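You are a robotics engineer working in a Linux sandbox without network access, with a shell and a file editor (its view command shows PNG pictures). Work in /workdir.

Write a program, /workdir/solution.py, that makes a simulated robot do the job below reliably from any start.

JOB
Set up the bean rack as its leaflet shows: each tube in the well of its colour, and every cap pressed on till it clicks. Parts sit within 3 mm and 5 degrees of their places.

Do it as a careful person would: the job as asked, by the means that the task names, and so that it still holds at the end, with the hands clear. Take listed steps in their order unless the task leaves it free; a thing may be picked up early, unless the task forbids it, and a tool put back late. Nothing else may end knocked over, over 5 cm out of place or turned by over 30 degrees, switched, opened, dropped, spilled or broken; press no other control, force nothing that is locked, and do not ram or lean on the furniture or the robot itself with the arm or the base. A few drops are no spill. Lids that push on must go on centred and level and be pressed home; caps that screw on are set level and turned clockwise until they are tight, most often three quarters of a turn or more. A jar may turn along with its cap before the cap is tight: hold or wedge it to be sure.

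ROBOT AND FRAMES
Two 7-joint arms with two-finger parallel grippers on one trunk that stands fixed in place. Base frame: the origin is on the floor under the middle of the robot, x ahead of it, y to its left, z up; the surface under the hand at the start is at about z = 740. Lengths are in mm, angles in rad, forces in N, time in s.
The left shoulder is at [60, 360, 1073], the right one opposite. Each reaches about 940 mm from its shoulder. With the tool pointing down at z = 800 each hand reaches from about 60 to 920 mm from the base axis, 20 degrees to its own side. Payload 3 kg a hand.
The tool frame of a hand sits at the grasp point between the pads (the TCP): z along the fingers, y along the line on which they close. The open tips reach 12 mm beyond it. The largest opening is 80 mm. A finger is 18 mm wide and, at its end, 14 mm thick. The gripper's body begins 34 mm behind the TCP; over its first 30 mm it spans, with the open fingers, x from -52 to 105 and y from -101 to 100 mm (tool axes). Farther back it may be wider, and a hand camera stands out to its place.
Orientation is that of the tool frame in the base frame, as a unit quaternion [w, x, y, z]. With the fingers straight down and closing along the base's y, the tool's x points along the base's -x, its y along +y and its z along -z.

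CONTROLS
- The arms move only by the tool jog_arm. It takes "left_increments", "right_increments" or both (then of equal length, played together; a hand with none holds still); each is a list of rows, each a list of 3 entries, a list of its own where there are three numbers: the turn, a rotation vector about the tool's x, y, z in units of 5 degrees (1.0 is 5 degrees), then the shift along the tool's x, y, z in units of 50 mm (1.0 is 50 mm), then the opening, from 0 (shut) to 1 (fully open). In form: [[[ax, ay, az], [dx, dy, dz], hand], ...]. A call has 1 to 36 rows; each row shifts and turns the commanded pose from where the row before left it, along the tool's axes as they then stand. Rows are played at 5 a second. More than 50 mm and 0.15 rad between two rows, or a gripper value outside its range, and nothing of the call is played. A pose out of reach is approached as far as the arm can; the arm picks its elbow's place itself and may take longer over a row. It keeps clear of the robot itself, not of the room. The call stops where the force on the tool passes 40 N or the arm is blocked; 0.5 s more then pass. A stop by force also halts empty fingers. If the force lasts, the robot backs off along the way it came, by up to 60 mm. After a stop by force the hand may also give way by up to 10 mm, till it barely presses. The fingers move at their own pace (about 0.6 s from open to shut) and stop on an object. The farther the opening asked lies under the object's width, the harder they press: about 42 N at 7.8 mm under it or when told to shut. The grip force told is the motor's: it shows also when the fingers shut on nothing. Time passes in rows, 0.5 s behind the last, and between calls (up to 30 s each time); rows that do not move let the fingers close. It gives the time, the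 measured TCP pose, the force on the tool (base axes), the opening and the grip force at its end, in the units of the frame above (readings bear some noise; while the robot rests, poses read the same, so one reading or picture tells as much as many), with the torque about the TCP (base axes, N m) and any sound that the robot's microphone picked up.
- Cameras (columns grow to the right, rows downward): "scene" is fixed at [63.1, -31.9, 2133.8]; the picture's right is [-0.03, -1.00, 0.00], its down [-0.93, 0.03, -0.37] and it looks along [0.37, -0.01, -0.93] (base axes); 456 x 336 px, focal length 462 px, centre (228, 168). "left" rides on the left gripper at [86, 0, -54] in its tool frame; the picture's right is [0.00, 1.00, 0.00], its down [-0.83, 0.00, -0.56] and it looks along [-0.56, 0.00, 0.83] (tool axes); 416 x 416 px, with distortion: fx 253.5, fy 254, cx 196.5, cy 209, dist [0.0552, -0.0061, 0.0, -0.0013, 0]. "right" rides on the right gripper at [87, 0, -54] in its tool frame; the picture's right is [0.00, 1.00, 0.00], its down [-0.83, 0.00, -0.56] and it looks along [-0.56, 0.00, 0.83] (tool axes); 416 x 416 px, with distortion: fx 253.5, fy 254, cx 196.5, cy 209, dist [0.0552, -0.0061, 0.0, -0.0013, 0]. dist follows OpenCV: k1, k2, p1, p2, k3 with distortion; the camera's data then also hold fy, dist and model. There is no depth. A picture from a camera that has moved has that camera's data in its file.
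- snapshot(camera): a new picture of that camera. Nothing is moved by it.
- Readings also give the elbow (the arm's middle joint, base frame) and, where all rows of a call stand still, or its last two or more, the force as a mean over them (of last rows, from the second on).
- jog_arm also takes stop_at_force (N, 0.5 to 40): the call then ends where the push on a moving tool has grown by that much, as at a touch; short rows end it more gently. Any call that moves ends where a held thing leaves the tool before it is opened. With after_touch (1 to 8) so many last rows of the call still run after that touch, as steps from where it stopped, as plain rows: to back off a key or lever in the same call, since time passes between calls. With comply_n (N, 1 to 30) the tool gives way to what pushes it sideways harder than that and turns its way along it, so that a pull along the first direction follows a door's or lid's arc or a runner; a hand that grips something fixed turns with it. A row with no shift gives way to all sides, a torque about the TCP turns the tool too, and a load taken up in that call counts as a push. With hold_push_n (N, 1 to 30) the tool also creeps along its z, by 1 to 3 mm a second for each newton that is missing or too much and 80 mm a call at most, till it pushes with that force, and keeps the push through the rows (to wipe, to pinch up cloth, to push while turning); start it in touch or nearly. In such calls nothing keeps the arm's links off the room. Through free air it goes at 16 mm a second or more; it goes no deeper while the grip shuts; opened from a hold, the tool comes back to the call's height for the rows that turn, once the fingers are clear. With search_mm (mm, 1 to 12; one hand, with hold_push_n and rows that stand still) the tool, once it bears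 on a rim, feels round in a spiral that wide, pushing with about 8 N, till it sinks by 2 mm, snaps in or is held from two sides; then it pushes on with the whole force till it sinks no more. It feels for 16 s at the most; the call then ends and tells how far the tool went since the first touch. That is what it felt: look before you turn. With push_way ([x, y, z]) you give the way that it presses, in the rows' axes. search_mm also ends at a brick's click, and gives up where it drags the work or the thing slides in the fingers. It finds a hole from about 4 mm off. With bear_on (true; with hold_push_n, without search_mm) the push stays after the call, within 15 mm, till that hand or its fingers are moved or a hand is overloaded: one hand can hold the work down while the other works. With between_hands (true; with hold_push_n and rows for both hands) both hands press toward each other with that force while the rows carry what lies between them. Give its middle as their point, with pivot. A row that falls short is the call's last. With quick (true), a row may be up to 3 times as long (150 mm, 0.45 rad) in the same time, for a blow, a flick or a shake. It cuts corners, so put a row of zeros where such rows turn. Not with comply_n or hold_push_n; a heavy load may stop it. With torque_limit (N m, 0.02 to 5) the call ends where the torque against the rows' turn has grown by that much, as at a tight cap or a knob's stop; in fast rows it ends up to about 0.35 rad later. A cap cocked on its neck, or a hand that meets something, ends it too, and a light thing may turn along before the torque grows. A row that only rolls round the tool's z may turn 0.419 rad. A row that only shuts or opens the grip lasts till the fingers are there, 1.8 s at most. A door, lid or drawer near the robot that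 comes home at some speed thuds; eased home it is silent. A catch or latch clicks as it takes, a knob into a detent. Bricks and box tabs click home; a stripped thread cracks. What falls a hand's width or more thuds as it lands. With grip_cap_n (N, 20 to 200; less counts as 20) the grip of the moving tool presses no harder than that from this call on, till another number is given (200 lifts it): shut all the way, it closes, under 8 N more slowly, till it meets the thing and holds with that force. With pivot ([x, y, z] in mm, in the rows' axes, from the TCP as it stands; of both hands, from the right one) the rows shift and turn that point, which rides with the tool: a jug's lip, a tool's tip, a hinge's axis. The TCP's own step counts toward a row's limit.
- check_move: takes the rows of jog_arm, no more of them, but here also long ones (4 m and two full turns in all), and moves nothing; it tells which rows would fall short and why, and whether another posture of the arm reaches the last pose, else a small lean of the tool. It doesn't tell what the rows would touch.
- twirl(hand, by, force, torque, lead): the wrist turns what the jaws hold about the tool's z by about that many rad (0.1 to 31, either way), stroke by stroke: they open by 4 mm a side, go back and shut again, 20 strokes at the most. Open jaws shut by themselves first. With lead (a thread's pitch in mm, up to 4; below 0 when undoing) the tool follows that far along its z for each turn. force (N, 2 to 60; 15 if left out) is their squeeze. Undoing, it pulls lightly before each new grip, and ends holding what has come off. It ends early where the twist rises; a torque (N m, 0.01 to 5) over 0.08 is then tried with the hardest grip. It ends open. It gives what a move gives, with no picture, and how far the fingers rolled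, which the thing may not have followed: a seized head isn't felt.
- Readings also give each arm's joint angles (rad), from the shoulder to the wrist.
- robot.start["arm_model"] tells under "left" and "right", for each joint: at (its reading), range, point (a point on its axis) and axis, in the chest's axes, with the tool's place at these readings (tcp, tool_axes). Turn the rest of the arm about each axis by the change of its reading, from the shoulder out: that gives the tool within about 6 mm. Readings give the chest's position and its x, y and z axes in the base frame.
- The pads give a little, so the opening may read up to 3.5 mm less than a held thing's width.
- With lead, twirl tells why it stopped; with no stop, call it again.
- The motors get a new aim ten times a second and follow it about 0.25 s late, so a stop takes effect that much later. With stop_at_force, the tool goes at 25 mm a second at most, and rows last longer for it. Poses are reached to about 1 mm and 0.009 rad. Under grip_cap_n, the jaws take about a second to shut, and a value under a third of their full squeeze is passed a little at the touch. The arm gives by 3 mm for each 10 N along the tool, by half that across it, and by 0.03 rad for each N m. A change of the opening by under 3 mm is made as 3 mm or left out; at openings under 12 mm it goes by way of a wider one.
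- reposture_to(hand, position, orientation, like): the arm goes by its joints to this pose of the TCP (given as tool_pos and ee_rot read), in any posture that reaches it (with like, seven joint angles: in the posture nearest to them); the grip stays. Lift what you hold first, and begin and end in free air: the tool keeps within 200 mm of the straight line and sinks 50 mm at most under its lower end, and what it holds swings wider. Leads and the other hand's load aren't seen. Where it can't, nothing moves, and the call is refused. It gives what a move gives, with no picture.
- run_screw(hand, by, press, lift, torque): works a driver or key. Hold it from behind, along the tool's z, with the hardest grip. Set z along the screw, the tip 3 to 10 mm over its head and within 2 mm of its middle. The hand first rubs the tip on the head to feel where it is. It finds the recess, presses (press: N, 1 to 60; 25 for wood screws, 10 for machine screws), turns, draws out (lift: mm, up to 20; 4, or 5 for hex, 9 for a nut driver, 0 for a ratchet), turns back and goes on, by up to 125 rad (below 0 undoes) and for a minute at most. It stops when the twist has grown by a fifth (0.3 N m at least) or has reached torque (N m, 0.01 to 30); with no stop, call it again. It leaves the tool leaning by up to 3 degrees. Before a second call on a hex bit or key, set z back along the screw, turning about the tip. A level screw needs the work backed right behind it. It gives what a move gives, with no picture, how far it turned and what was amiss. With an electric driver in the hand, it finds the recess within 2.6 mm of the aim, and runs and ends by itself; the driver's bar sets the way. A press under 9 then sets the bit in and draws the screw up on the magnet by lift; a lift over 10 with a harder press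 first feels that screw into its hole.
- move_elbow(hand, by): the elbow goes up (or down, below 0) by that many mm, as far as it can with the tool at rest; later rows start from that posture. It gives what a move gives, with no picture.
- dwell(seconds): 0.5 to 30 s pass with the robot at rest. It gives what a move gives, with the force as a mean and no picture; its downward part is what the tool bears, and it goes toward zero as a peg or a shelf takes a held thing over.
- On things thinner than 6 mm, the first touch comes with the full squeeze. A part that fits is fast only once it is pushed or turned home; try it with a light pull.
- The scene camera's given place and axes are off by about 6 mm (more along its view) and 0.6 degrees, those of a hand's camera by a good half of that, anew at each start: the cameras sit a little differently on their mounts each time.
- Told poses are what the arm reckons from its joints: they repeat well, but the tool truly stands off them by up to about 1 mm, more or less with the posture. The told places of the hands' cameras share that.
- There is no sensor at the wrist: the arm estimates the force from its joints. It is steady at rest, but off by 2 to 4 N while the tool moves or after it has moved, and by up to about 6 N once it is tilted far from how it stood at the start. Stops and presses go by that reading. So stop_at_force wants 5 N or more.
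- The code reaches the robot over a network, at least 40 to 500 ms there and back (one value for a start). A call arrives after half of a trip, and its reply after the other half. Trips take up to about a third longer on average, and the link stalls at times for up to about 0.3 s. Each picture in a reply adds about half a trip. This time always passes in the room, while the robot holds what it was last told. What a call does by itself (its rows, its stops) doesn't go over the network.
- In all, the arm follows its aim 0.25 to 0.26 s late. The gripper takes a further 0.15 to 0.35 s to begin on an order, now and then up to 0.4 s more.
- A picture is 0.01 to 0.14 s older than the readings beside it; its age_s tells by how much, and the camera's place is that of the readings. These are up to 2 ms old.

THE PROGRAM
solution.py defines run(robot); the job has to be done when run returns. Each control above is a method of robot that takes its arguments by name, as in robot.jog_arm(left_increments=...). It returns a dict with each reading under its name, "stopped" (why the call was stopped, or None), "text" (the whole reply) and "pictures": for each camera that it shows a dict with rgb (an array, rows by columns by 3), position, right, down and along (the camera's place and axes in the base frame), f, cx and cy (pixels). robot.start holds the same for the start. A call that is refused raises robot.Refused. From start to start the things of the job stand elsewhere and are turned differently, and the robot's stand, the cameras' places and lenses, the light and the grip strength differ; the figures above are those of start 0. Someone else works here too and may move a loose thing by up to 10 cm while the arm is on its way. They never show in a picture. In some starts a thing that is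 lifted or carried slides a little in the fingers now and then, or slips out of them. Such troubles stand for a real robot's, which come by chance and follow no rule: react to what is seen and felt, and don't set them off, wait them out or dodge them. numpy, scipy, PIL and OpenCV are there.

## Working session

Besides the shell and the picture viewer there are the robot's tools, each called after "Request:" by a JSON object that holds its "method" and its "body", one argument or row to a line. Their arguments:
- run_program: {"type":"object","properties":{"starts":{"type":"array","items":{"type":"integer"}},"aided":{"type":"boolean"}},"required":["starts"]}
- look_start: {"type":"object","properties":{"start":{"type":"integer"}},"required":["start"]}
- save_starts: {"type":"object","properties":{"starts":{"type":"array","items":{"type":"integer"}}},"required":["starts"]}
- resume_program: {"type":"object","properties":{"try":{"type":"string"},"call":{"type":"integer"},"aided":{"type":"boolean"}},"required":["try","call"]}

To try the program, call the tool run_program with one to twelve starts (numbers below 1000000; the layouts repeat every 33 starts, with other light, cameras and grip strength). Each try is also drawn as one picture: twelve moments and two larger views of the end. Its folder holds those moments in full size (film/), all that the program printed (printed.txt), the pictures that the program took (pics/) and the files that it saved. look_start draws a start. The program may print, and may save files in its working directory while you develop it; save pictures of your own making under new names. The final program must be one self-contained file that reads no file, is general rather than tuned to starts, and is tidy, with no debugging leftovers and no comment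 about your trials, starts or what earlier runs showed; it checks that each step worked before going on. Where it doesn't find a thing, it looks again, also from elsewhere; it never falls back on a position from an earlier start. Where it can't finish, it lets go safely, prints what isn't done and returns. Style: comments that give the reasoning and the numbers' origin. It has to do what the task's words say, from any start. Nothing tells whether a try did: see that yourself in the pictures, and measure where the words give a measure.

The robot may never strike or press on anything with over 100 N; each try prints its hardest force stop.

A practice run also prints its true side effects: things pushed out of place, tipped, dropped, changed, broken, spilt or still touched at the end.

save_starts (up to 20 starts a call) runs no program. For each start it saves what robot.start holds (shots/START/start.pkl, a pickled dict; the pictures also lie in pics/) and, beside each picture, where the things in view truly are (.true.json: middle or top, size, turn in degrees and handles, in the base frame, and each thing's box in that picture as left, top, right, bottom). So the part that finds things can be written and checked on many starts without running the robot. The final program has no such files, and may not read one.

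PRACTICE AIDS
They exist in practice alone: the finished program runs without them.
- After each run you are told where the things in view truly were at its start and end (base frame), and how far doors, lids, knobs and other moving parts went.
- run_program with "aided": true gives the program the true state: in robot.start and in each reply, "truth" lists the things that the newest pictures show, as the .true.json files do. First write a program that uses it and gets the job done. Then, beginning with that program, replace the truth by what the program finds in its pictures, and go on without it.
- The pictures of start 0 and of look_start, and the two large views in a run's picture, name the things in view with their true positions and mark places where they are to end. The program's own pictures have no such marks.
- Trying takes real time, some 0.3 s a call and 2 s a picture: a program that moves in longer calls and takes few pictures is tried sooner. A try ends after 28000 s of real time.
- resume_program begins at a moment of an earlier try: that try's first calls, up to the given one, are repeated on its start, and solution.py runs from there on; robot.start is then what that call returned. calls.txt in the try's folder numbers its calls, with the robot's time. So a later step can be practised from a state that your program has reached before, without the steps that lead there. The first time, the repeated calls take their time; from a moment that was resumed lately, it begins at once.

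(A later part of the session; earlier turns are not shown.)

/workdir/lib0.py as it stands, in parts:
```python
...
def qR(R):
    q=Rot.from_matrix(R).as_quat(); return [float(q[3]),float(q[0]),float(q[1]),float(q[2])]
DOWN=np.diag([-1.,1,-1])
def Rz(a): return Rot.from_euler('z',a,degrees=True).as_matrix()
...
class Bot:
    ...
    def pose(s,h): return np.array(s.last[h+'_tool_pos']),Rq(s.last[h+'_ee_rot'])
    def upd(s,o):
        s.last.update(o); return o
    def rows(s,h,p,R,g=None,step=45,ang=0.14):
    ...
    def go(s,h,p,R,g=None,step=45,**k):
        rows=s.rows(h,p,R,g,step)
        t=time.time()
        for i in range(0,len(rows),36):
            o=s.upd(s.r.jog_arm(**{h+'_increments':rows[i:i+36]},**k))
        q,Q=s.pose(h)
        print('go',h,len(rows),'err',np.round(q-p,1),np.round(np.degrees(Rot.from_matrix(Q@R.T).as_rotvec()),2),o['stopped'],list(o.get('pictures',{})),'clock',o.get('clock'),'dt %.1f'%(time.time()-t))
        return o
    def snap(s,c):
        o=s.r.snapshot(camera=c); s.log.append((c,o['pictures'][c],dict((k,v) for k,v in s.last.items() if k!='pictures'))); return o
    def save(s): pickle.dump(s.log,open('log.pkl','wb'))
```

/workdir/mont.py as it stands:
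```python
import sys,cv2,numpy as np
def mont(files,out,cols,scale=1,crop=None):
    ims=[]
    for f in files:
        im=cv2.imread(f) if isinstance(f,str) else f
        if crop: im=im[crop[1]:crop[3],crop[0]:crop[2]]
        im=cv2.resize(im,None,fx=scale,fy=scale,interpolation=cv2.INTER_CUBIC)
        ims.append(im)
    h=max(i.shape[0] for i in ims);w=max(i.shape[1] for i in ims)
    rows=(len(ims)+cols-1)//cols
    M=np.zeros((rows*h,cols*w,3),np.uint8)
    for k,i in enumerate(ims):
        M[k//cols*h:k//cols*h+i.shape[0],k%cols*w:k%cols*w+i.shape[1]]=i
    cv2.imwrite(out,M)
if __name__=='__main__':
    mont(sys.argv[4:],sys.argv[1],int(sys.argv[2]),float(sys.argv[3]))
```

View /workdir/v/a.png

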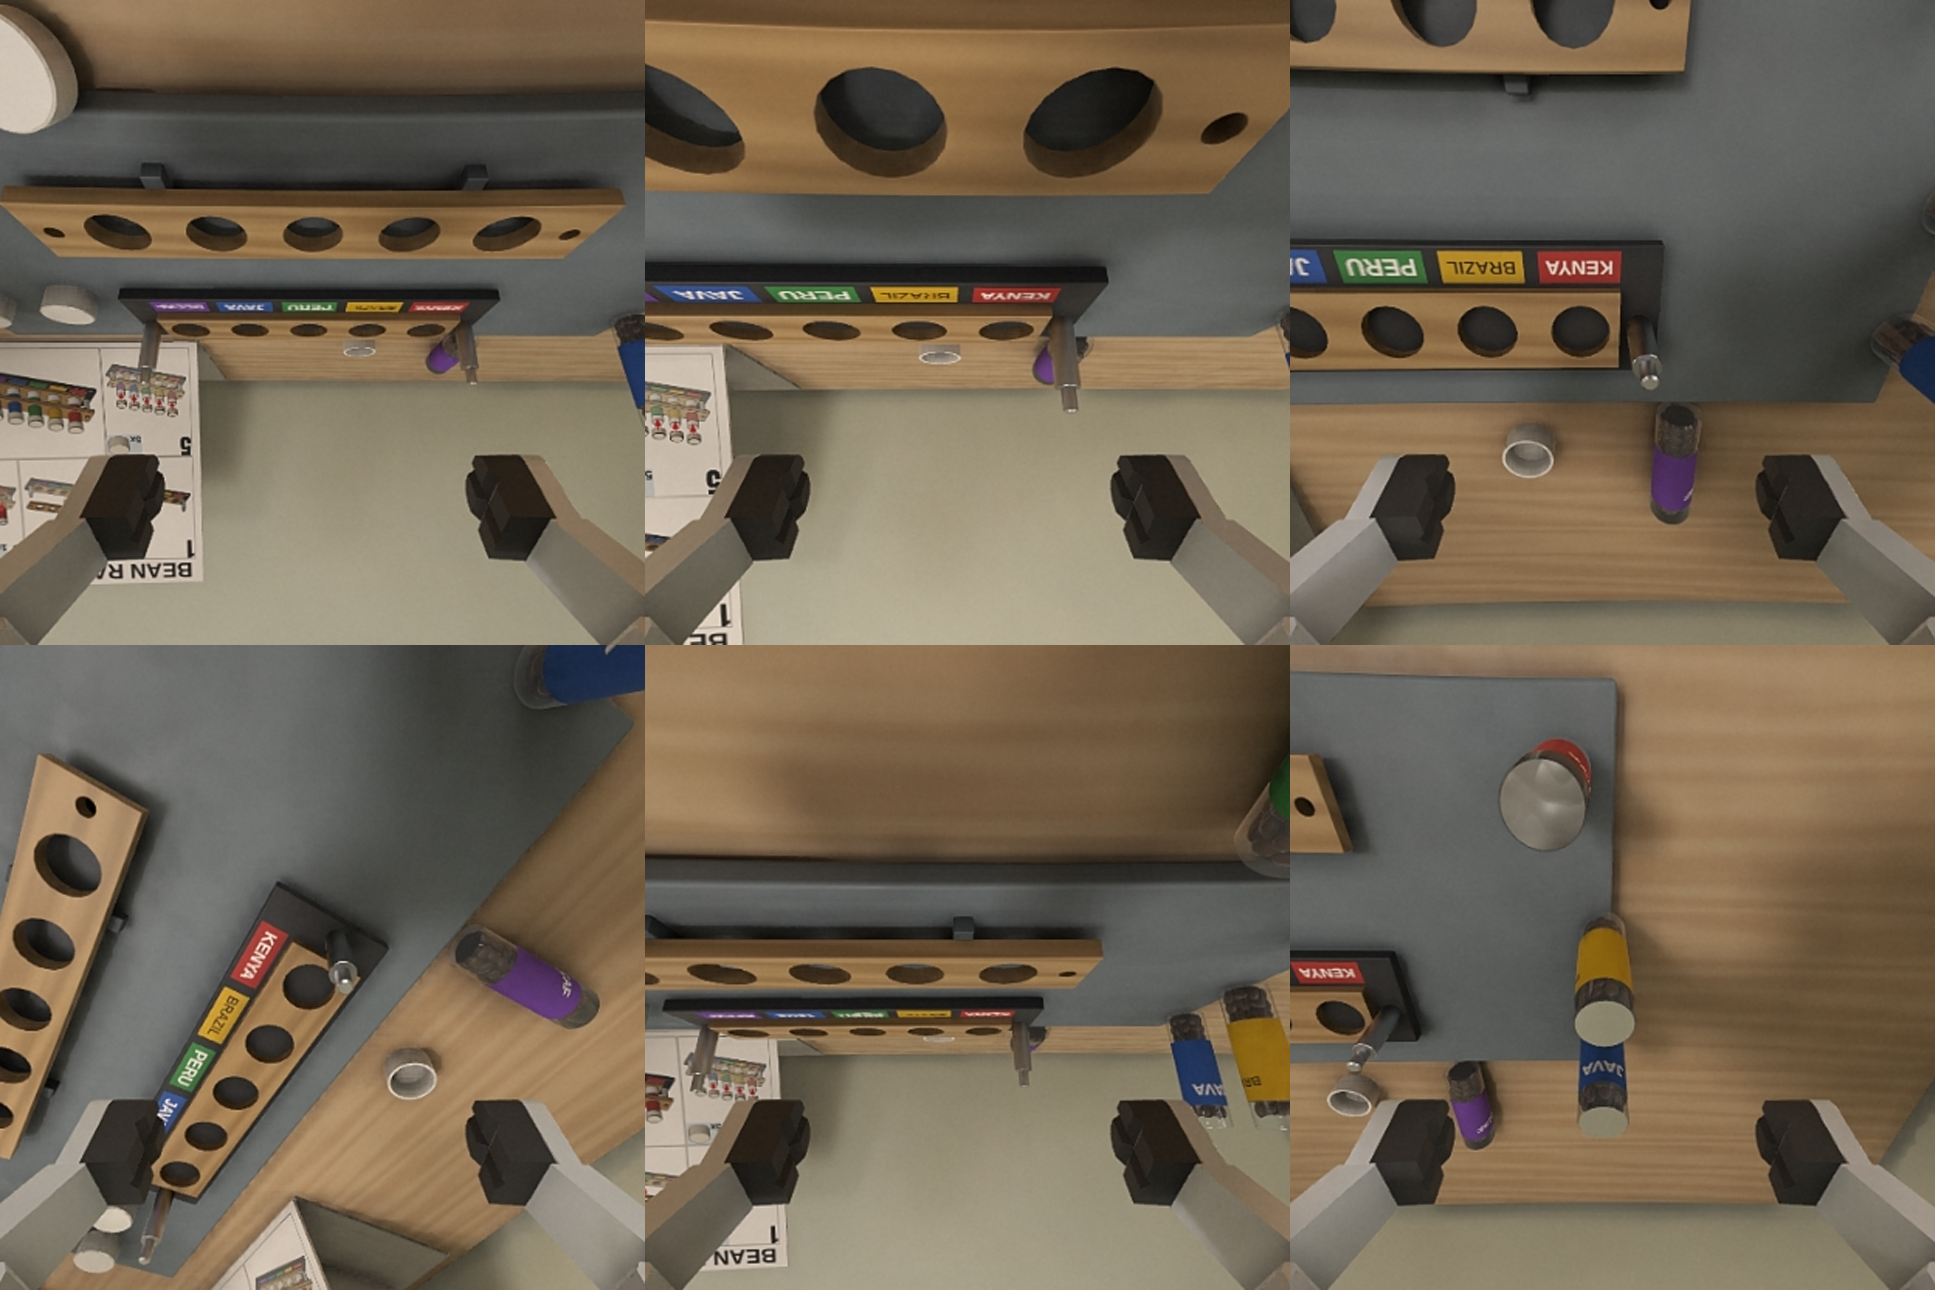

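View /workdir/v/b.png

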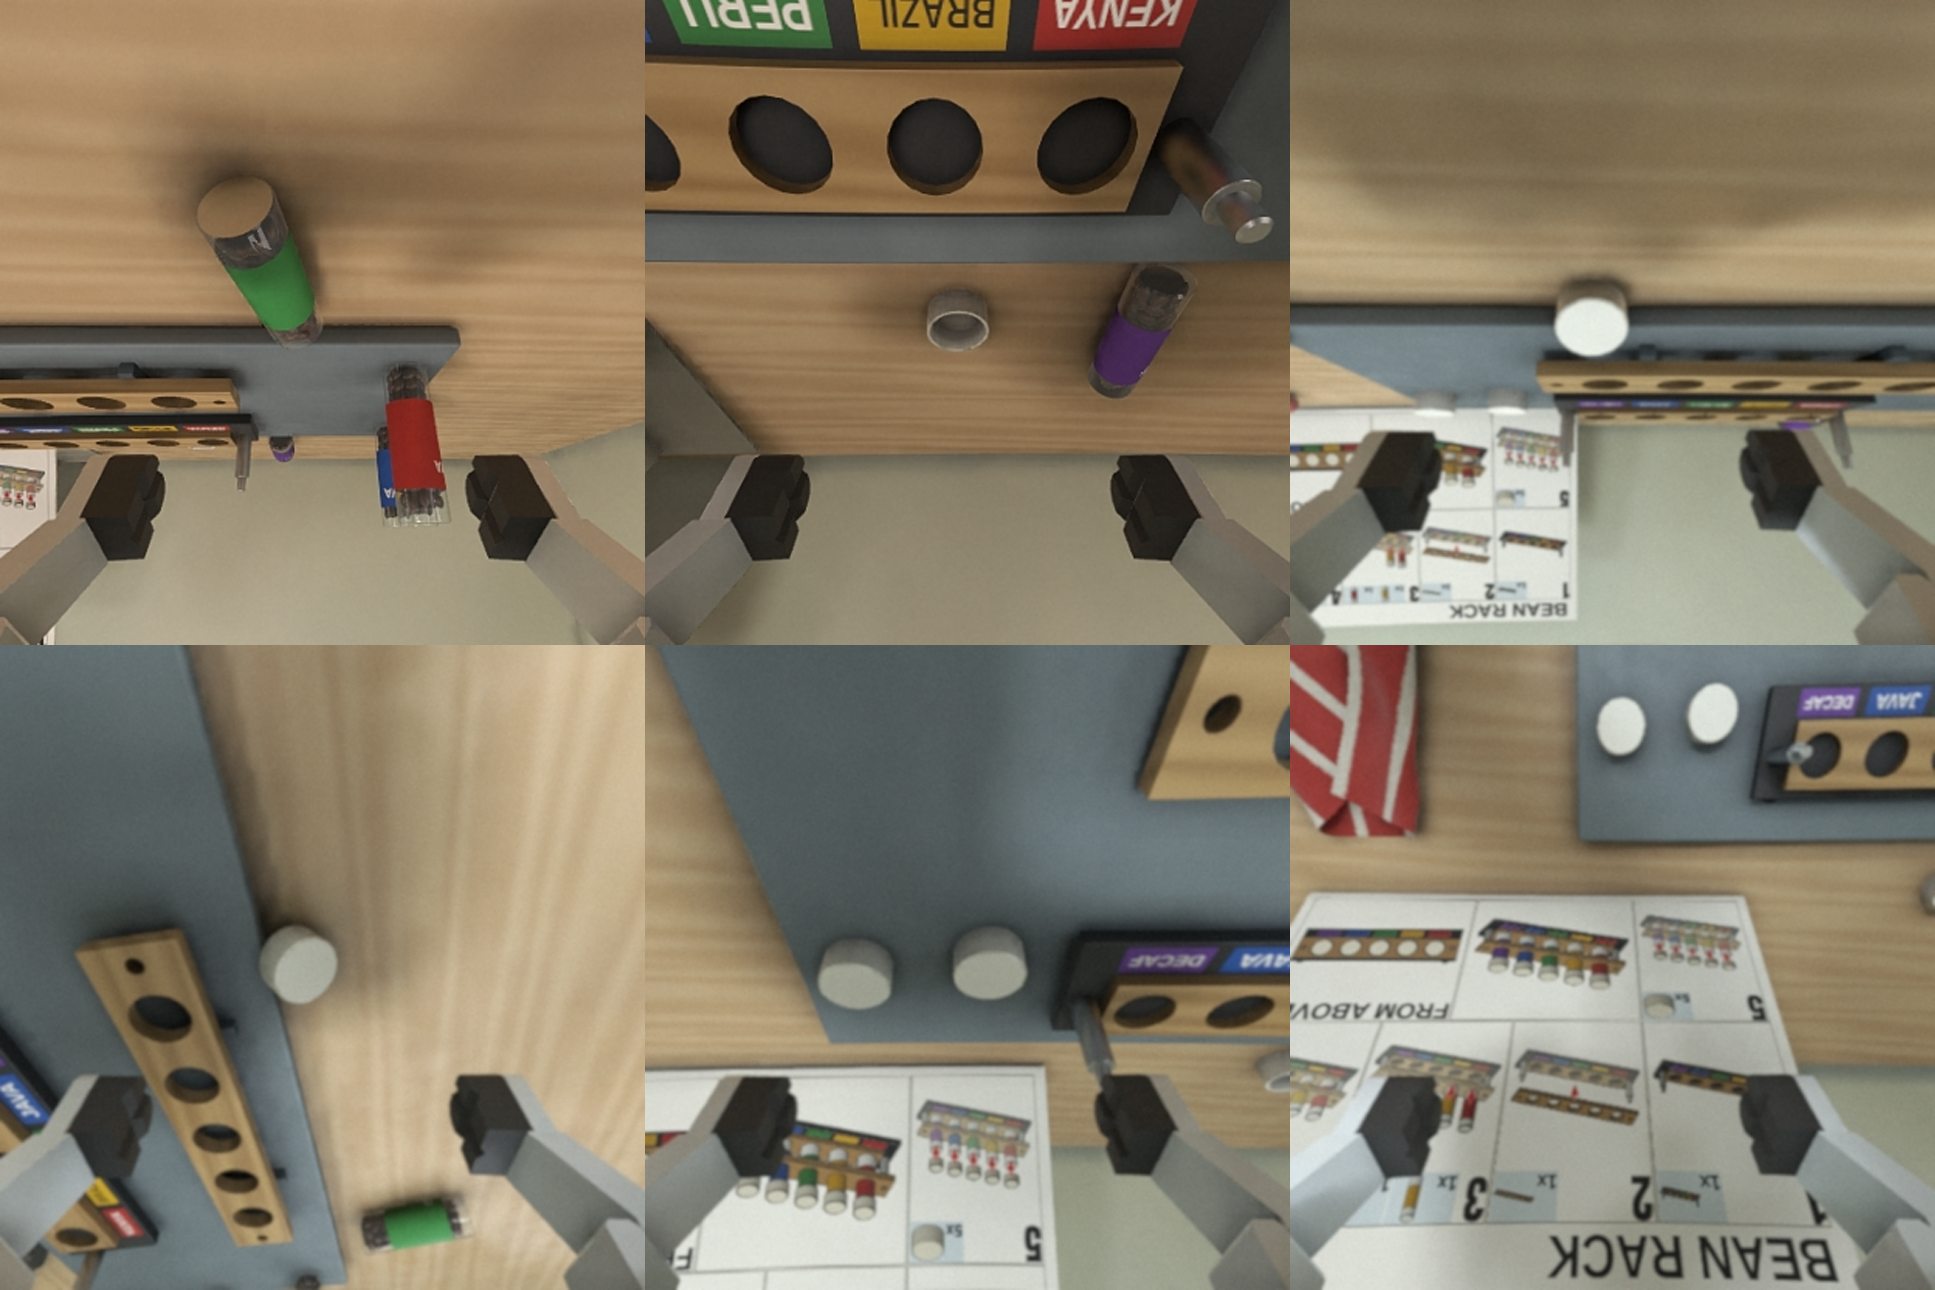

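```bash
cd /workdir; cat > cam0.py <<'E'
import numpy as np,cv2,pickle
def proj(p,P):
    P=np.asarray(P,float); d=P-p['position']
    x=d@p['right'];y=d@p['down'];z=d@p['along']
    x=x/z;y=y/z
    k1,k2,p1,p2,k3=p.get('dist',np.zeros(5)); r2=x*x+y*y
    s=1+k1*r2+k2*r2*r2+k3*r2**3
    xd=x*s+2*p1*x*y+p2*(r2+2*x*x); yd=y*s+p1*(r2+2*y*y)+2*p2*x*y
    return np.stack([p['f']*xd+p['cx'],p.get('fy',p['f'])*yd+p['cy']],-1)
def ortho(p,c,yaw,z,w,h,res):
    u,v=np.meshgrid(np.arange(-w,w,res),np.arange(-h,h,res))
    a=np.radians(yaw)
    P=np.stack([c[0]+u*np.cos(a)+v*np.sin(a),c[1]+u*np.sin(a)-v*np.cos(a),0*u+z],-1)
    q=proj(p,P).astype(np.float32)
    return cv2.remap(p['rgb'][...,::-1].copy(),q[...,0],q[...,1],cv2.INTER_CUBIC)
E
python3 - <<'E'
from cam0 import *
L=pickle.load(open('runs/004_start0/log.pkl','rb'))
ims=[]
for k,c,z in[(2,(699,17),773),(3,(699,17),773),(7,(699,17),773),(0,(565,18),775),(1,(565,18),775)]:
    im=ortho(L[k][1],c,-91,z,160,45,.2)
    for x in range(-160,160,10): cv2.line(im,(int((x+160)*5),0),(int((x+160)*5),12 if x%50 else 450),(0,255,255),1)
    for y in range(-40,45,10): cv2.line(im,(0,int((y+45)*5)),(15 if y else 1600,int((y+45)*5)),(0,255,255),1)
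    ims.append(im)
cv2.imwrite('v/a.png',np.vstack(ims[:4]))
for l in L:
    p=l[1];print(l[0],p['position'],p['along'],p['age_s'])
E
for s in 0 1 2 3 4 5 6 7 33; do python3 -c "
import json
for c in('left','right'):
  d=json.load(open('shots/$s/pics/000_%s.json'%c));print(d['f'],d['fy'],d['cx'],d['cy'],d['dist'],d['along'],end=' | ')
print()"; done
```

```text
left [392.6  17.7 895.3] [ 9.286e-01 -3.000e-04 -3.711e-01] 0.027
left [494.2  87.7 855.2] [ 0.9315  0.0022 -0.3638] 0.045
left [603.9 129.6 960. ] [ 0.4724 -0.0058 -0.8814] 0.035
left [646.5 221.4 976.3] [ 0.2385 -0.414  -0.8785] 0.035
left [369.6  88.3 851.6] [ 0.9297  0.0095 -0.3682] 0.027
left [525.2 301.8 992.3] [ 0.5479 -0.0088 -0.8365] 0.044
left [293.3 214.  858.9] [ 0.8839  0.0012 -0.4679] 0.045
left [647.1  75.1 906.5] [ 7.484e-01  5.000e-04 -6.632e-01] 0.048
right [306.6 -90.1 830.6] [ 9.296e-01 -7.000e-04 -3.685e-01] 0.035
right [ 472.1 -199.6  923.3] [ 0.0924  0.5443 -0.8338] 0.034
right [ 525.2 -190.2  898.1] [ 0.7462 -0.001  -0.6657] 0.033
right [ 718.6 -259.3 1126.8] [ 0.4235 -0.0037 -0.9058] 0.039
253.5 254.0 196.5 209.0 [0.0552, -0.0061, 0.0, -0.0013, 0] [0.5615, 0.001, -0.8276] | 253.5 254.0 196.5 209.0 [0.0552, -0.0061, 0.0, -0.0013, 0] [0.5621, -0.0004, -0.8271] | 
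253.5 254.0 196.5 209.0 [0.0552, -0.0061, 0.0, -0.0013, 0] [0.5603, 0.0007, -0.8283] | 253.5 254.0 196.5 209.0 [0.0552, -0.0061, 0.0, -0.0013, 0] [0.5618, 0.0016, -0.8272] | 
253.5 254.0 196.5 209.0 [0.0552, -0.0061, 0.0, -0.0013, 0] [0.5613, 0.0022, -0.8276] | 253.5 254.0 196.5 209.0 [0.0552, -0.0061, 0.0, -0.0013, 0] [0.5625, 0.0021, -0.8268] | 
253.5 254.0 196.5 209.0 [0.0552, -0.0061, 0.0, -0.0013, 0] [0.5621, -0.0008, -0.8271] | 253.5 254.0 196.5 209.0 [0.0552, -0.0061, 0.0, -0.0013, 0] [0.5609, -0.0013, -0.8279] | 
253.5 254.0 196.5 209.0 [0.0552, -0.0061, 0.0, -0.0013, 0] [0.563, 0.0004, -0.8265] | 253.5 254.0 196.5 209.0 [0.0552, -0.0061, 0.0, -0.0013, 0] [0.5627, -0.0004, -0.8267] | 
253.5 254.0 196.5 209.0 [0.0552, -0.0061, 0.0, -0.0013, 0] [0.562, -0.0001, -0.8272] | 253.5 254.0 196.5 209.0 [0.0552, -0.0061, 0.0, -0.0013, 0] [0.5627, -0.0011, -0.8267] | 
253.5 254.0 196.5 209.0 [0.0552, -0.0061, 0.0, -0.0013, 0] [0.5612, 0.001, -0.8277] | 253.5 254.0 196.5 209.0 [0.0552, -0.0061, 0.0, -0.0013, 0] [0.561, 0.0009, -0.8278] | 
253.5 254.0 196.5 209.0 [0.0552, -0.0061, 0.0, -0.0013, 0] [0.5621, -0.0002, -0.8271] | 253.5 254.0 196.5 209.0 [0.0552, -0.0061, 0.0, -0.0013, 0] [0.5601, -0.0024, -0.8285] | 
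253.5 254.0 196.5 209.0 [0.0552, -0.0061, 0.0, -0.0013, 0] [0.5629, 0.0014, -0.8266] | 253.5 254.0 196.5 209.0 [0.0552, -0.0061, 0.0, -0.0013, 0] [0.5614, 0.0013, -0.8276] | 
```

View /workdir/v/a.png

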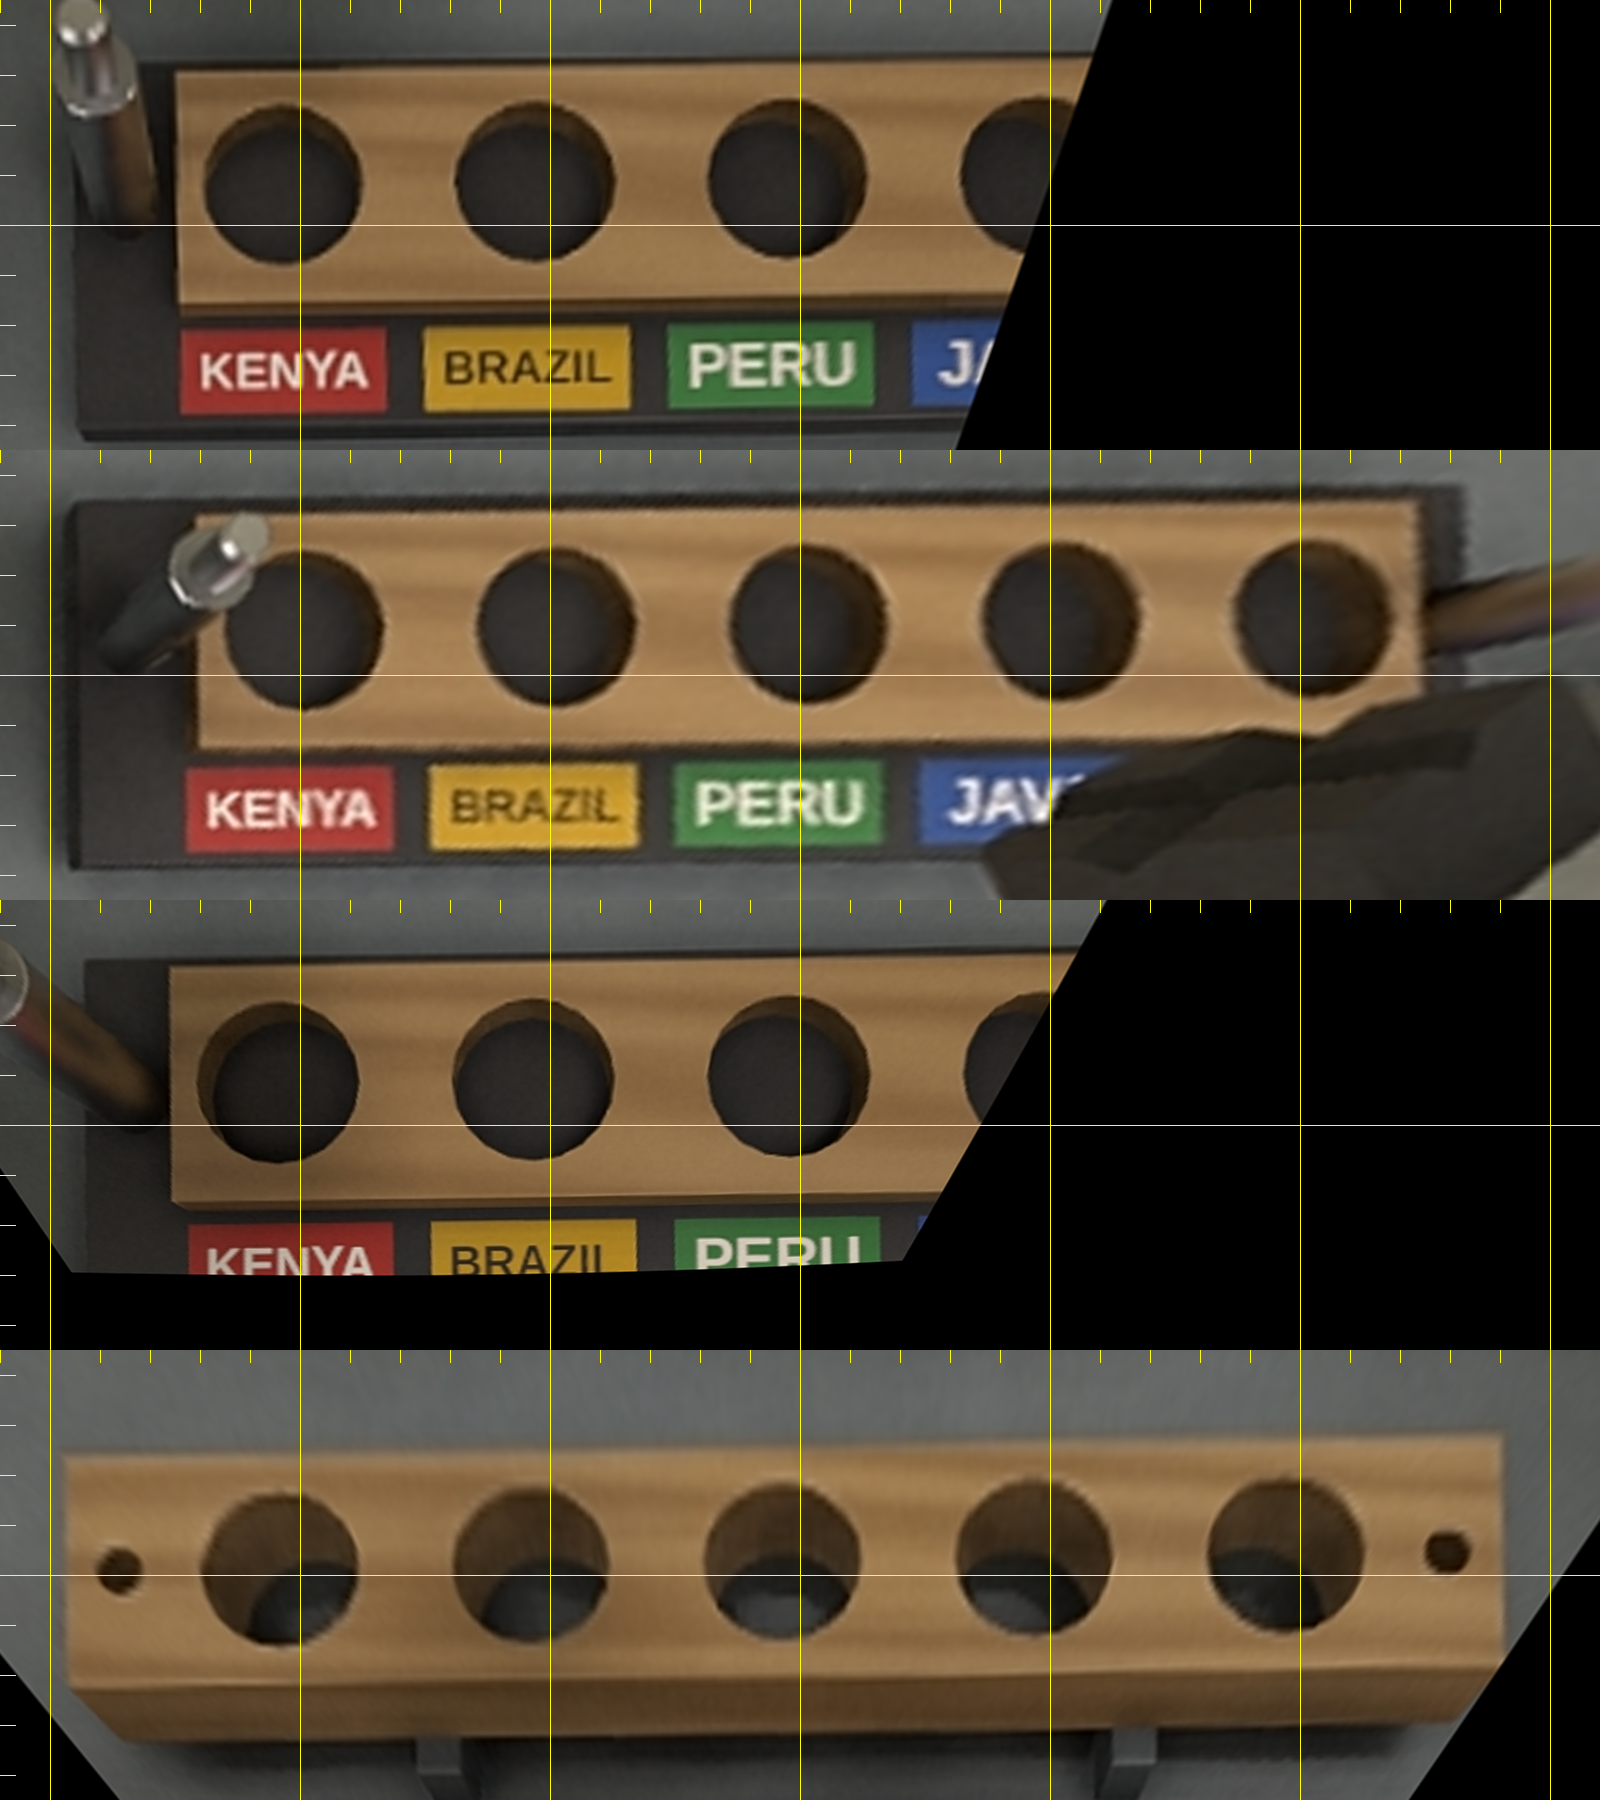

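```bash
cd /workdir; cat lib0.py > solution.py; cat >> solution.py <<'E'
def frame(z,x):
    z=np.array(z,float);z/=np.linalg.norm(z);x=np.array(x,float);x-=z*(x@z);x/=np.linalg.norm(x)
    return np.column_stack([x,np.cross(z,x),z])
def run(robot):
    b=Bot(robot)
    def show(h,p,R,t):
        q,Q=b.pose(h);print('  ',t,np.round(q-p,2),np.round(np.degrees(Rot.from_matrix(Q@R.T).as_rotvec()),2),b.last[h+'_force'])
    for p,R in[([450,100,950],DOWN),([400,0,900],Rz(40)@DOWN)]:
        p=np.array(p,float)
        b.go('left',p,R)
        b.upd(robot.dwell(seconds=1));show('left',p,R,'dwell')
        b.upd(robot.jog_arm(left_increments=[[[0,0,0],[0,0,0],1]]));show('left',p,R,'zero')
        b.upd(robot.jog_arm(left_increments=[[[0,0,0],[0,0,0],1]]));show('left',p,R,'zero')
        for i in range(3): b.go('left',p,R)
        for i in range(5):
            b.upd(robot.jog_arm(left_increments=[[[0,0,0],[.3/50,0,0],1]]));show('left',p,R,'+.3')
    print(b.last['left_ee_rot'],b.last['left_joint angles'])
    print(robot.check_move(left_increments=[[[0,0,0],[-20,0,0],1]]))
    def rep(h,p,R,like=None):
        try:
            k={} if like is None else {'like':like}
            o=b.upd(robot.reposture_to(hand=h,position=[float(v) for v in p],orientation=qR(R),**k)); show(h,np.array(p),R,'rep'); print(o[h+'_joint angles'],o['clock'],o['stopped'])
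        except robot.Refused as e: print('refused',e)
    b.go('left',[450,250,1050],DOWN)
    rep('left',[450,100,1050],frame([0,-1,0],[0,0,1]))
    rep('right',[450,-100,1050],frame([0,1,0],[1,0,0]))
    b.snap('left');b.snap('right');b.snap('scene')
    o=b.go('left',[450,0,1050],frame([0,-1,0],[0,0,1]),g=.45)
    o=b.go('right',[450,-40,1050],frame([0,1,0],[1,0,0]),g=.65)
    print(robot.check_move(right_increments=b.rows('right',[450,8,1050],frame([0,1,0],[1,0,0]),step=10))['text'])
    o=b.go('right',[450,8,1050],frame([0,1,0],[1,0,0]),step=10);print(o['text'])
    b.snap('left');b.snap('right');b.snap('scene')
    b.go('right',[450,-200,1050],frame([0,1,0],[1,0,0]))
    rep('left',[450,0,1000],frame([0,-1,0],[0,0,-1]))
    rep('right',[450,-150,1150],frame([0,0,-1],[0,-1,0]))
    b.snap('right')
    b.go('right',[450,0,1150],frame([0,0,-1],[0,-1,0]))
    o=b.go('right',[450,0,1045],frame([0,0,-1],[0,-1,0]),step=10);print(o['text'])
    b.snap('left');b.snap('right');b.snap('scene')
    b.go('right',[450,0,1150],frame([0,0,-1],[0,-1,0]))
    b.go('right',[450,-250,1150],frame([0,0,-1],[0,-1,0]))
    rep('left',[450,120,1000],DOWN)
    rep('right',[450,-130,1000],frame([0,np.cos(.6),np.sin(.6)],[0,0,1]))
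    b.snap('right')
    b.go('left',[450,120,1000],Rz(90)@DOWN)
    b.snap('right')
    b.go('left',[450,120,1000],Rz(-90)@DOWN)
    b.snap('right')
    b.save()
E
```

```text
(no output)
```

Request:
{"method": "run_program", "body": {
  "starts": [7]
}}

```text
start 7: the program ran to its end; ended at 73 s after 56 calls; force stops 0; side effects: none; picture: runs/005_start7/film.png
truly, at the start (base frame, mm): bean rack base middle [699.0, 50.0, 788.0], turned -90.0 degrees; oak guide bar middle [565.0, 50.0, 770.0], turned -90.0 degrees; red bean tube middle [559.0, 237.0, 804.0], turned 39.0 degrees; yellow bean tube middle [745.0, 282.0, 803.0], turned -23.0 degrees; green bean tube middle [482.0, 243.0, 788.0], turned -32.0 degrees; blue bean tube middle [726.0, 232.0, 803.0], turned 12.0 degrees; purple bean tube middle [672.0, 265.0, 803.0], turned -161.0 degrees; tube cap middle [528.0, -171.0, 765.0], turned -65.0 degrees; tube cap middle [637.0, -206.0, 765.0], turned -162.0 degrees; tube cap middle [732.0, -288.0, 749.0], turned -107.0 degrees; tube cap middle [513.0, -244.0, 757.0], turned 44.0 degrees; tube cap middle [497.0, 23.0, 758.0], turned 18.0 degrees; red napkin middle [603.0, -429.0, 748.0], its own corners [[572.0, -302.0, 741.0], [641.0, -484.0, 754.0], [619.0, -382.0, 755.0], [730.0, -435.0, 749.0]], 36% lying open; rack parts board middle [640.0, 50.0, 752.0], turned -90.0 degrees; bean rack leaflet middle [888.0, -206.0, 873.0], turned -89.0 degrees
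truly, at the end (base frame, mm): bean rack base middle [699.0, 50.0, 788.0], turned -90.0 degrees; oak guide bar middle [565.0, 50.0, 770.0], turned -90.0 degrees; red bean tube middle [559.0, 237.0, 804.0], turned 39.0 degrees; yellow bean tube middle [745.0, 282.0, 803.0], turned -23.0 degrees; green bean tube middle [482.0, 243.0, 788.0], turned -32.0 degrees; blue bean tube middle [726.0, 232.0, 803.0], turned 12.0 degrees; purple bean tube middle [672.0, 265.0, 803.0], turned -161.0 degrees; tube cap middle [528.0, -171.0, 765.0], turned -65.0 degrees; tube cap middle [637.0, -206.0, 765.0], turned -162.0 degrees; tube cap middle [732.0, -288.0, 749.0], turned -107.0 degrees; tube cap middle [513.0, -244.0, 757.0], turned 44.0 degrees; tube cap middle [497.0, 23.0, 758.0], turned 18.0 degrees; rack parts board middle [640.0, 50.0, 752.0], turned -90.0 degrees
9.9, -0.5, 1049.8]
left_ee_rot: [0.5, 0.5, -0.5, 0.5]
left_force: [-0.6, -1.3, 1.1]
left_wrist_torque: [-0.15, 0.24, -0.31]
left_finger_gap: 36.1
left_finger_force: 0.0
left_joint angles: [0.438, 0.009, -0.017, 2.515, 1.922, 1.333, 0.574]
left_elbow: [138.0, 325.2, 1388.0]
right_tool_pos: [451.3, 7.6, 1049.7]
right_ee_rot: [0.708, -0.706, 0.0, -0.002]
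right_force: [0.2, -2.1, 1.7]
right_wrist_torque: [-0.16, -0.16, -0.24]
right_finger_gap: 51.9
right_finger_force: 0.1
right_joint angles: [2.122, -1.59, -1.581, 2.625, 0.208, -0.04, -3.372]
right_elbow: [296.1, -586.1, 1066.1]
right joints allow a turn about the tool's z of: [6.283, -1.222]
chest position: [0.0, -0.1, 1073.0]
chest axes: [[1.0, 0.0, 0.0], [0.0, 1.0, 0.0], [0.0, 0.0, 1.0]]
go right 5 err [-0.7  0.6  0.7] [-0.08  0.08 -0.08] None [] clock 43.3 dt 1.2
   rep [ 0.1  0.2 -0.3] [0. 0. 0.] [-0.4, -0.2, 0.8]
[0.426, 0.14, -0.016, 2.499, 1.934, 1.382, -2.674] 48.5 None
   rep [-0.4  0.2  0.5] [-0.08  0.08  0.08] [0.7, 0.4, 0.9]
[-0.042, -0.412, 0.464, 2.244, 0.188, 1.278, -1.239] 52.7 None
go right 4 err [ 0.6 -0.9 -0.5] [0.24 0.08 0.  ] None [] clock 55.1 dt 1.5
go right 11 err [0.3 0.  0.6] [ 0.   -0.32 -0.08] None [] clock 58.0 dt 2.2
clock: 58.0
left_tool_pos: [449.8, -0.1, 999.8]
left_ee_rot: [-0.499, -0.501, -0.499, 0.501]
left_force: [-0.7, -0.3, 1.9]
left_wrist_torque: [-0.15, 0.19, -0.48]
left_finger_gap: 36.1
left_finger_force: 0.0
left_joint angles: [0.426, 0.138, -0.016, 2.501, 1.936, 1.382, -2.672]
left_elbow: [175.2, 308.9, 1374.9]
right_tool_pos: [450.3, 0.0, 1045.6]
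right_ee_rot: [0.002, -0.707, 0.708, -0.002]
right_force: [-0.3, -0.2, 0.1]
right_wrist_torque: [0.17, 0.08, 0.12]
right_finger_gap: 51.9
right_finger_force: 0.1
right_joint angles: [0.044, -0.031, 0.698, 2.168, 0.021, 0.995, -0.84]
right_elbow: [111.1, -304.9, 1391.1]
right joints allow a turn about the tool's z of: [2.793, -2.793]
chest position: [-0.1, -0.1, 1073.0]
chest axes: [[1.0, 0.0, 0.0001], [0.0, 1.0, 0.0], [-0.0001, 0.0, 1.0]]
go right 3 err [ 0.9  1.  -1.2] [-0.32  0.16  0.  ] None [] clock 60.7 dt 1.5
go right 6 err [-0.3 -1.  -0.5] [0.24 0.08 0.16] None [] clock 62.6 dt 1.3
   rep [-0.4  0.3 -0.4] [ 0.23  0.   -0.11] [0.9, 1.1, -0.4]
[-0.866, -0.792, 1.318, 2.402, 0.846, 1.161, -0.073] 66.9 None
refused it found no way there; nothing moved
go left 12 err [ 0.1 -0.6 -0.5] [-0.16 -0.16  0.16] None [] clock 70.4 dt 2.0
go left 23 err [0.6 0.3 0.2] [-1.0000e-01 -1.0000e-01 -1.3024e+02] None [] clock 72.9 dt 1.8
```

```bash
cd /workdir; head -48 runs/005_start7/printed.txt | cut -c1-600; ls runs/005_start7/pics/*.png;  python3 mont.py v/a.png 4 1.1 $(ls runs/005_start7/pics/*.png | grep -v /000_ | head -12)
```

```text
go left 6 err [ 0.2 -0.3 -0.1] [ 0.11  0.   -0.11] None [] clock 2.0 dt 1.3
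   dwell [ 0.1 -0.3 -0.1] [ 0.    0.   -0.11] [-0.7, -1.0, 0.2]
   zero [ 0.1 -0.3 -0.1] [ 0.    0.   -0.11] [-0.7, -1.0, 0.2]
   zero [ 0.1 -0.3 -0.1] [ 0.    0.   -0.11] [-0.7, -1.0, 0.1]
go left 1 err [ 0.1 -0.3 -0.1] [ 0.    0.   -0.11] None [] clock 6.2 dt 0.8
go left 1 err [0.2 0.7 0.2] [0.   0.   0.46] None [] clock 7.1 dt 0.6
go left 1 err [ 0.3 -0.4  0.1] [ 0.    0.   -0.11] None [] clock 8.0 dt 0.5
   +.3 [ 0.3 -0.3  0.1] [0. 0. 0.] [-0.6, 0.2, 0.0]
   +.3 [-0.7  0.1  0.1] [ 0.    0.   -0.11] [-0.6, 0.6, 0.3]
   +.3 [-0.7  0.1  0.1] [0. 0. 0.] [-0.6, 0.6, 0.3]
   +.3 [-0.7  0.1  0.1] [0. 0. 0.] [-0.6, 0.6, 0.3]
   +.3 [-1.8  0.1  0. ] [ 0.    0.   -0.11] [-0.4, 0.1, 0.6]
go left 6 err [ 0.5 -0.3  0.1] [ 0.28  0.23 -0.01] None [] clock 14.1 dt 1.3
   dwell [ 0.7 -0.1  0.2] [ 0.07  0.15 -0.27] [-0.1, 0.6, 1.1]
   zero [ 0.7 -0.1  0.2] [ 0.07  0.15 -0.27] [-0.1, 0.6, 1.1]
   zero [ 0.7 -0.1  0.2] [ 0.07  0.15 -0.27] [-0.1, 0.6, 1.1]
go left 1 err [-0.6  0.2  0.3] [ 0.01 -0.36  0.24] None [] clock 18.4 dt 0.6
go left 1 err [-0.5  0.3  0.3] [0.07 0.15 0.24] None [] clock 19.2 dt 0.6
go left 1 err [ 0.2 -1.1 -1. ] [ 0.07  0.15 -0.27] None [] clock 20.1 dt 0.6
   +.3 [ 0.2 -1.  -0.9] [ 0.07  0.15 -0.12] [0.4, 0.9, -0.7]
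   +.3 [ 0.2 -1.  -0.9] [ 0.07  0.15 -0.12] [0.4, 0.9, -0.7]
   +.3 [ 0.2 -1.  -0.9] [ 0.07  0.15 -0.27] [0.4, 0.8, -0.7]
   +.3 [-0.9 -1.7 -1. ] [ 0.07  0.15 -0.27] [-0.2, 1.9, -0.4]
   +.3 [-0.8 -1.7 -1. ] [ 0.07  0.15 -0.27] [-0.2, 1.9, -0.4]
[-0.001, -0.34, 0.941, 0.001] [0.386, 0.143, 0.424, 2.407, -0.101, 0.611, 1.583]
{'stopped': None, 'text': 'left hand would fall short: row 1 (row 1: the arm is stretched; short by 393.0 mm and 0.0 rad; no clear posture reaches the last pose from here)', 'left hand would fall short': 'row 1 (row 1: the arm is stretched; short by 393.0 mm and 0.0 rad; no clear posture reaches the last pose from here)', 'pictures': {}}
go left 7 err [-0.5  0.8  0.2] [-0.34 -0.23 -0.23] None [] clock 26.6 dt 1.4
   rep [0.3 0.3 0. ] [0. 0. 0.] [-1.3, -0.1, -0.1]
[0.312, -0.068, -0.159, 2.611, 1.693, 1.475, 0.59] 29.7 None
   rep [-0.5  0.4 -0.3] [-0.16  0.16 -0.16] [2.4, -2.8, 1.7]
[1.728, -1.51, -1.576, 2.742, 0.25, 0.246, -3.375] 35.6 None
go left 3 err [ 0.1 -0.1 -0.3] [0. 0. 0.] None [] clock 38.0 dt 1.3
go right 2 err [-0.5  0.   0.6] [ 0.16 -0.16  0.32] None [] clock 39.1 dt 0.7
every row is in reach
go right 5 err [ 1.3 -0.4 -0.3] [ 0.16 -0.16 -0.16] None [] clock 40.9 dt 1.1
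clock: 40.9
left_tool_pos: [449.9, -0.5, 1049.8]
left_ee_rot: [0.5, 0.5, -0.5, 0.5]
left_force: [-0.6, -1.3, 1.1]
left_wrist_torque: [-0.15, 0.24, -0.31]
left_finger_gap: 36.1
left_finger_force: 0.0
left_joint angles: [0.438, 0.009, -0.017, 2.515, 1.922, 1.333, 0.574]
left_elbow: [138.0, 325.2, 1388.0]
right_tool_pos: [451.3, 7.6, 1049.7]
right_ee_rot: [0.708, -0.706, 0.0, -0.002]
right_force: [0.2, -2.1, 1.7]
right_wrist_torque: [-0.16, -0.16, -0.24]
runs/005_start7/pics/000_left.png
runs/005_start7/pics/000_right.png
runs/005_start7/pics/000_scene.png
runs/005_start7/pics/035_left.png
runs/005_start7/pics/036_right.png
runs/005_start7/pics/037_scene.png
runs/005_start7/pics/042_left.png
runs/005_start7/pics/043_right.png
runs/005_start7/pics/045_scene.png
runs/005_start7/pics/050_right.png
runs/005_start7/pics/054_left.png
runs/005_start7/pics/055_right.png
runs/005_start7/pics/056_scene.png
runs/005_start7/pics/062_right.png
runs/005_start7/pics/064_right.png
runs/005_start7/pics/067_right.png
```

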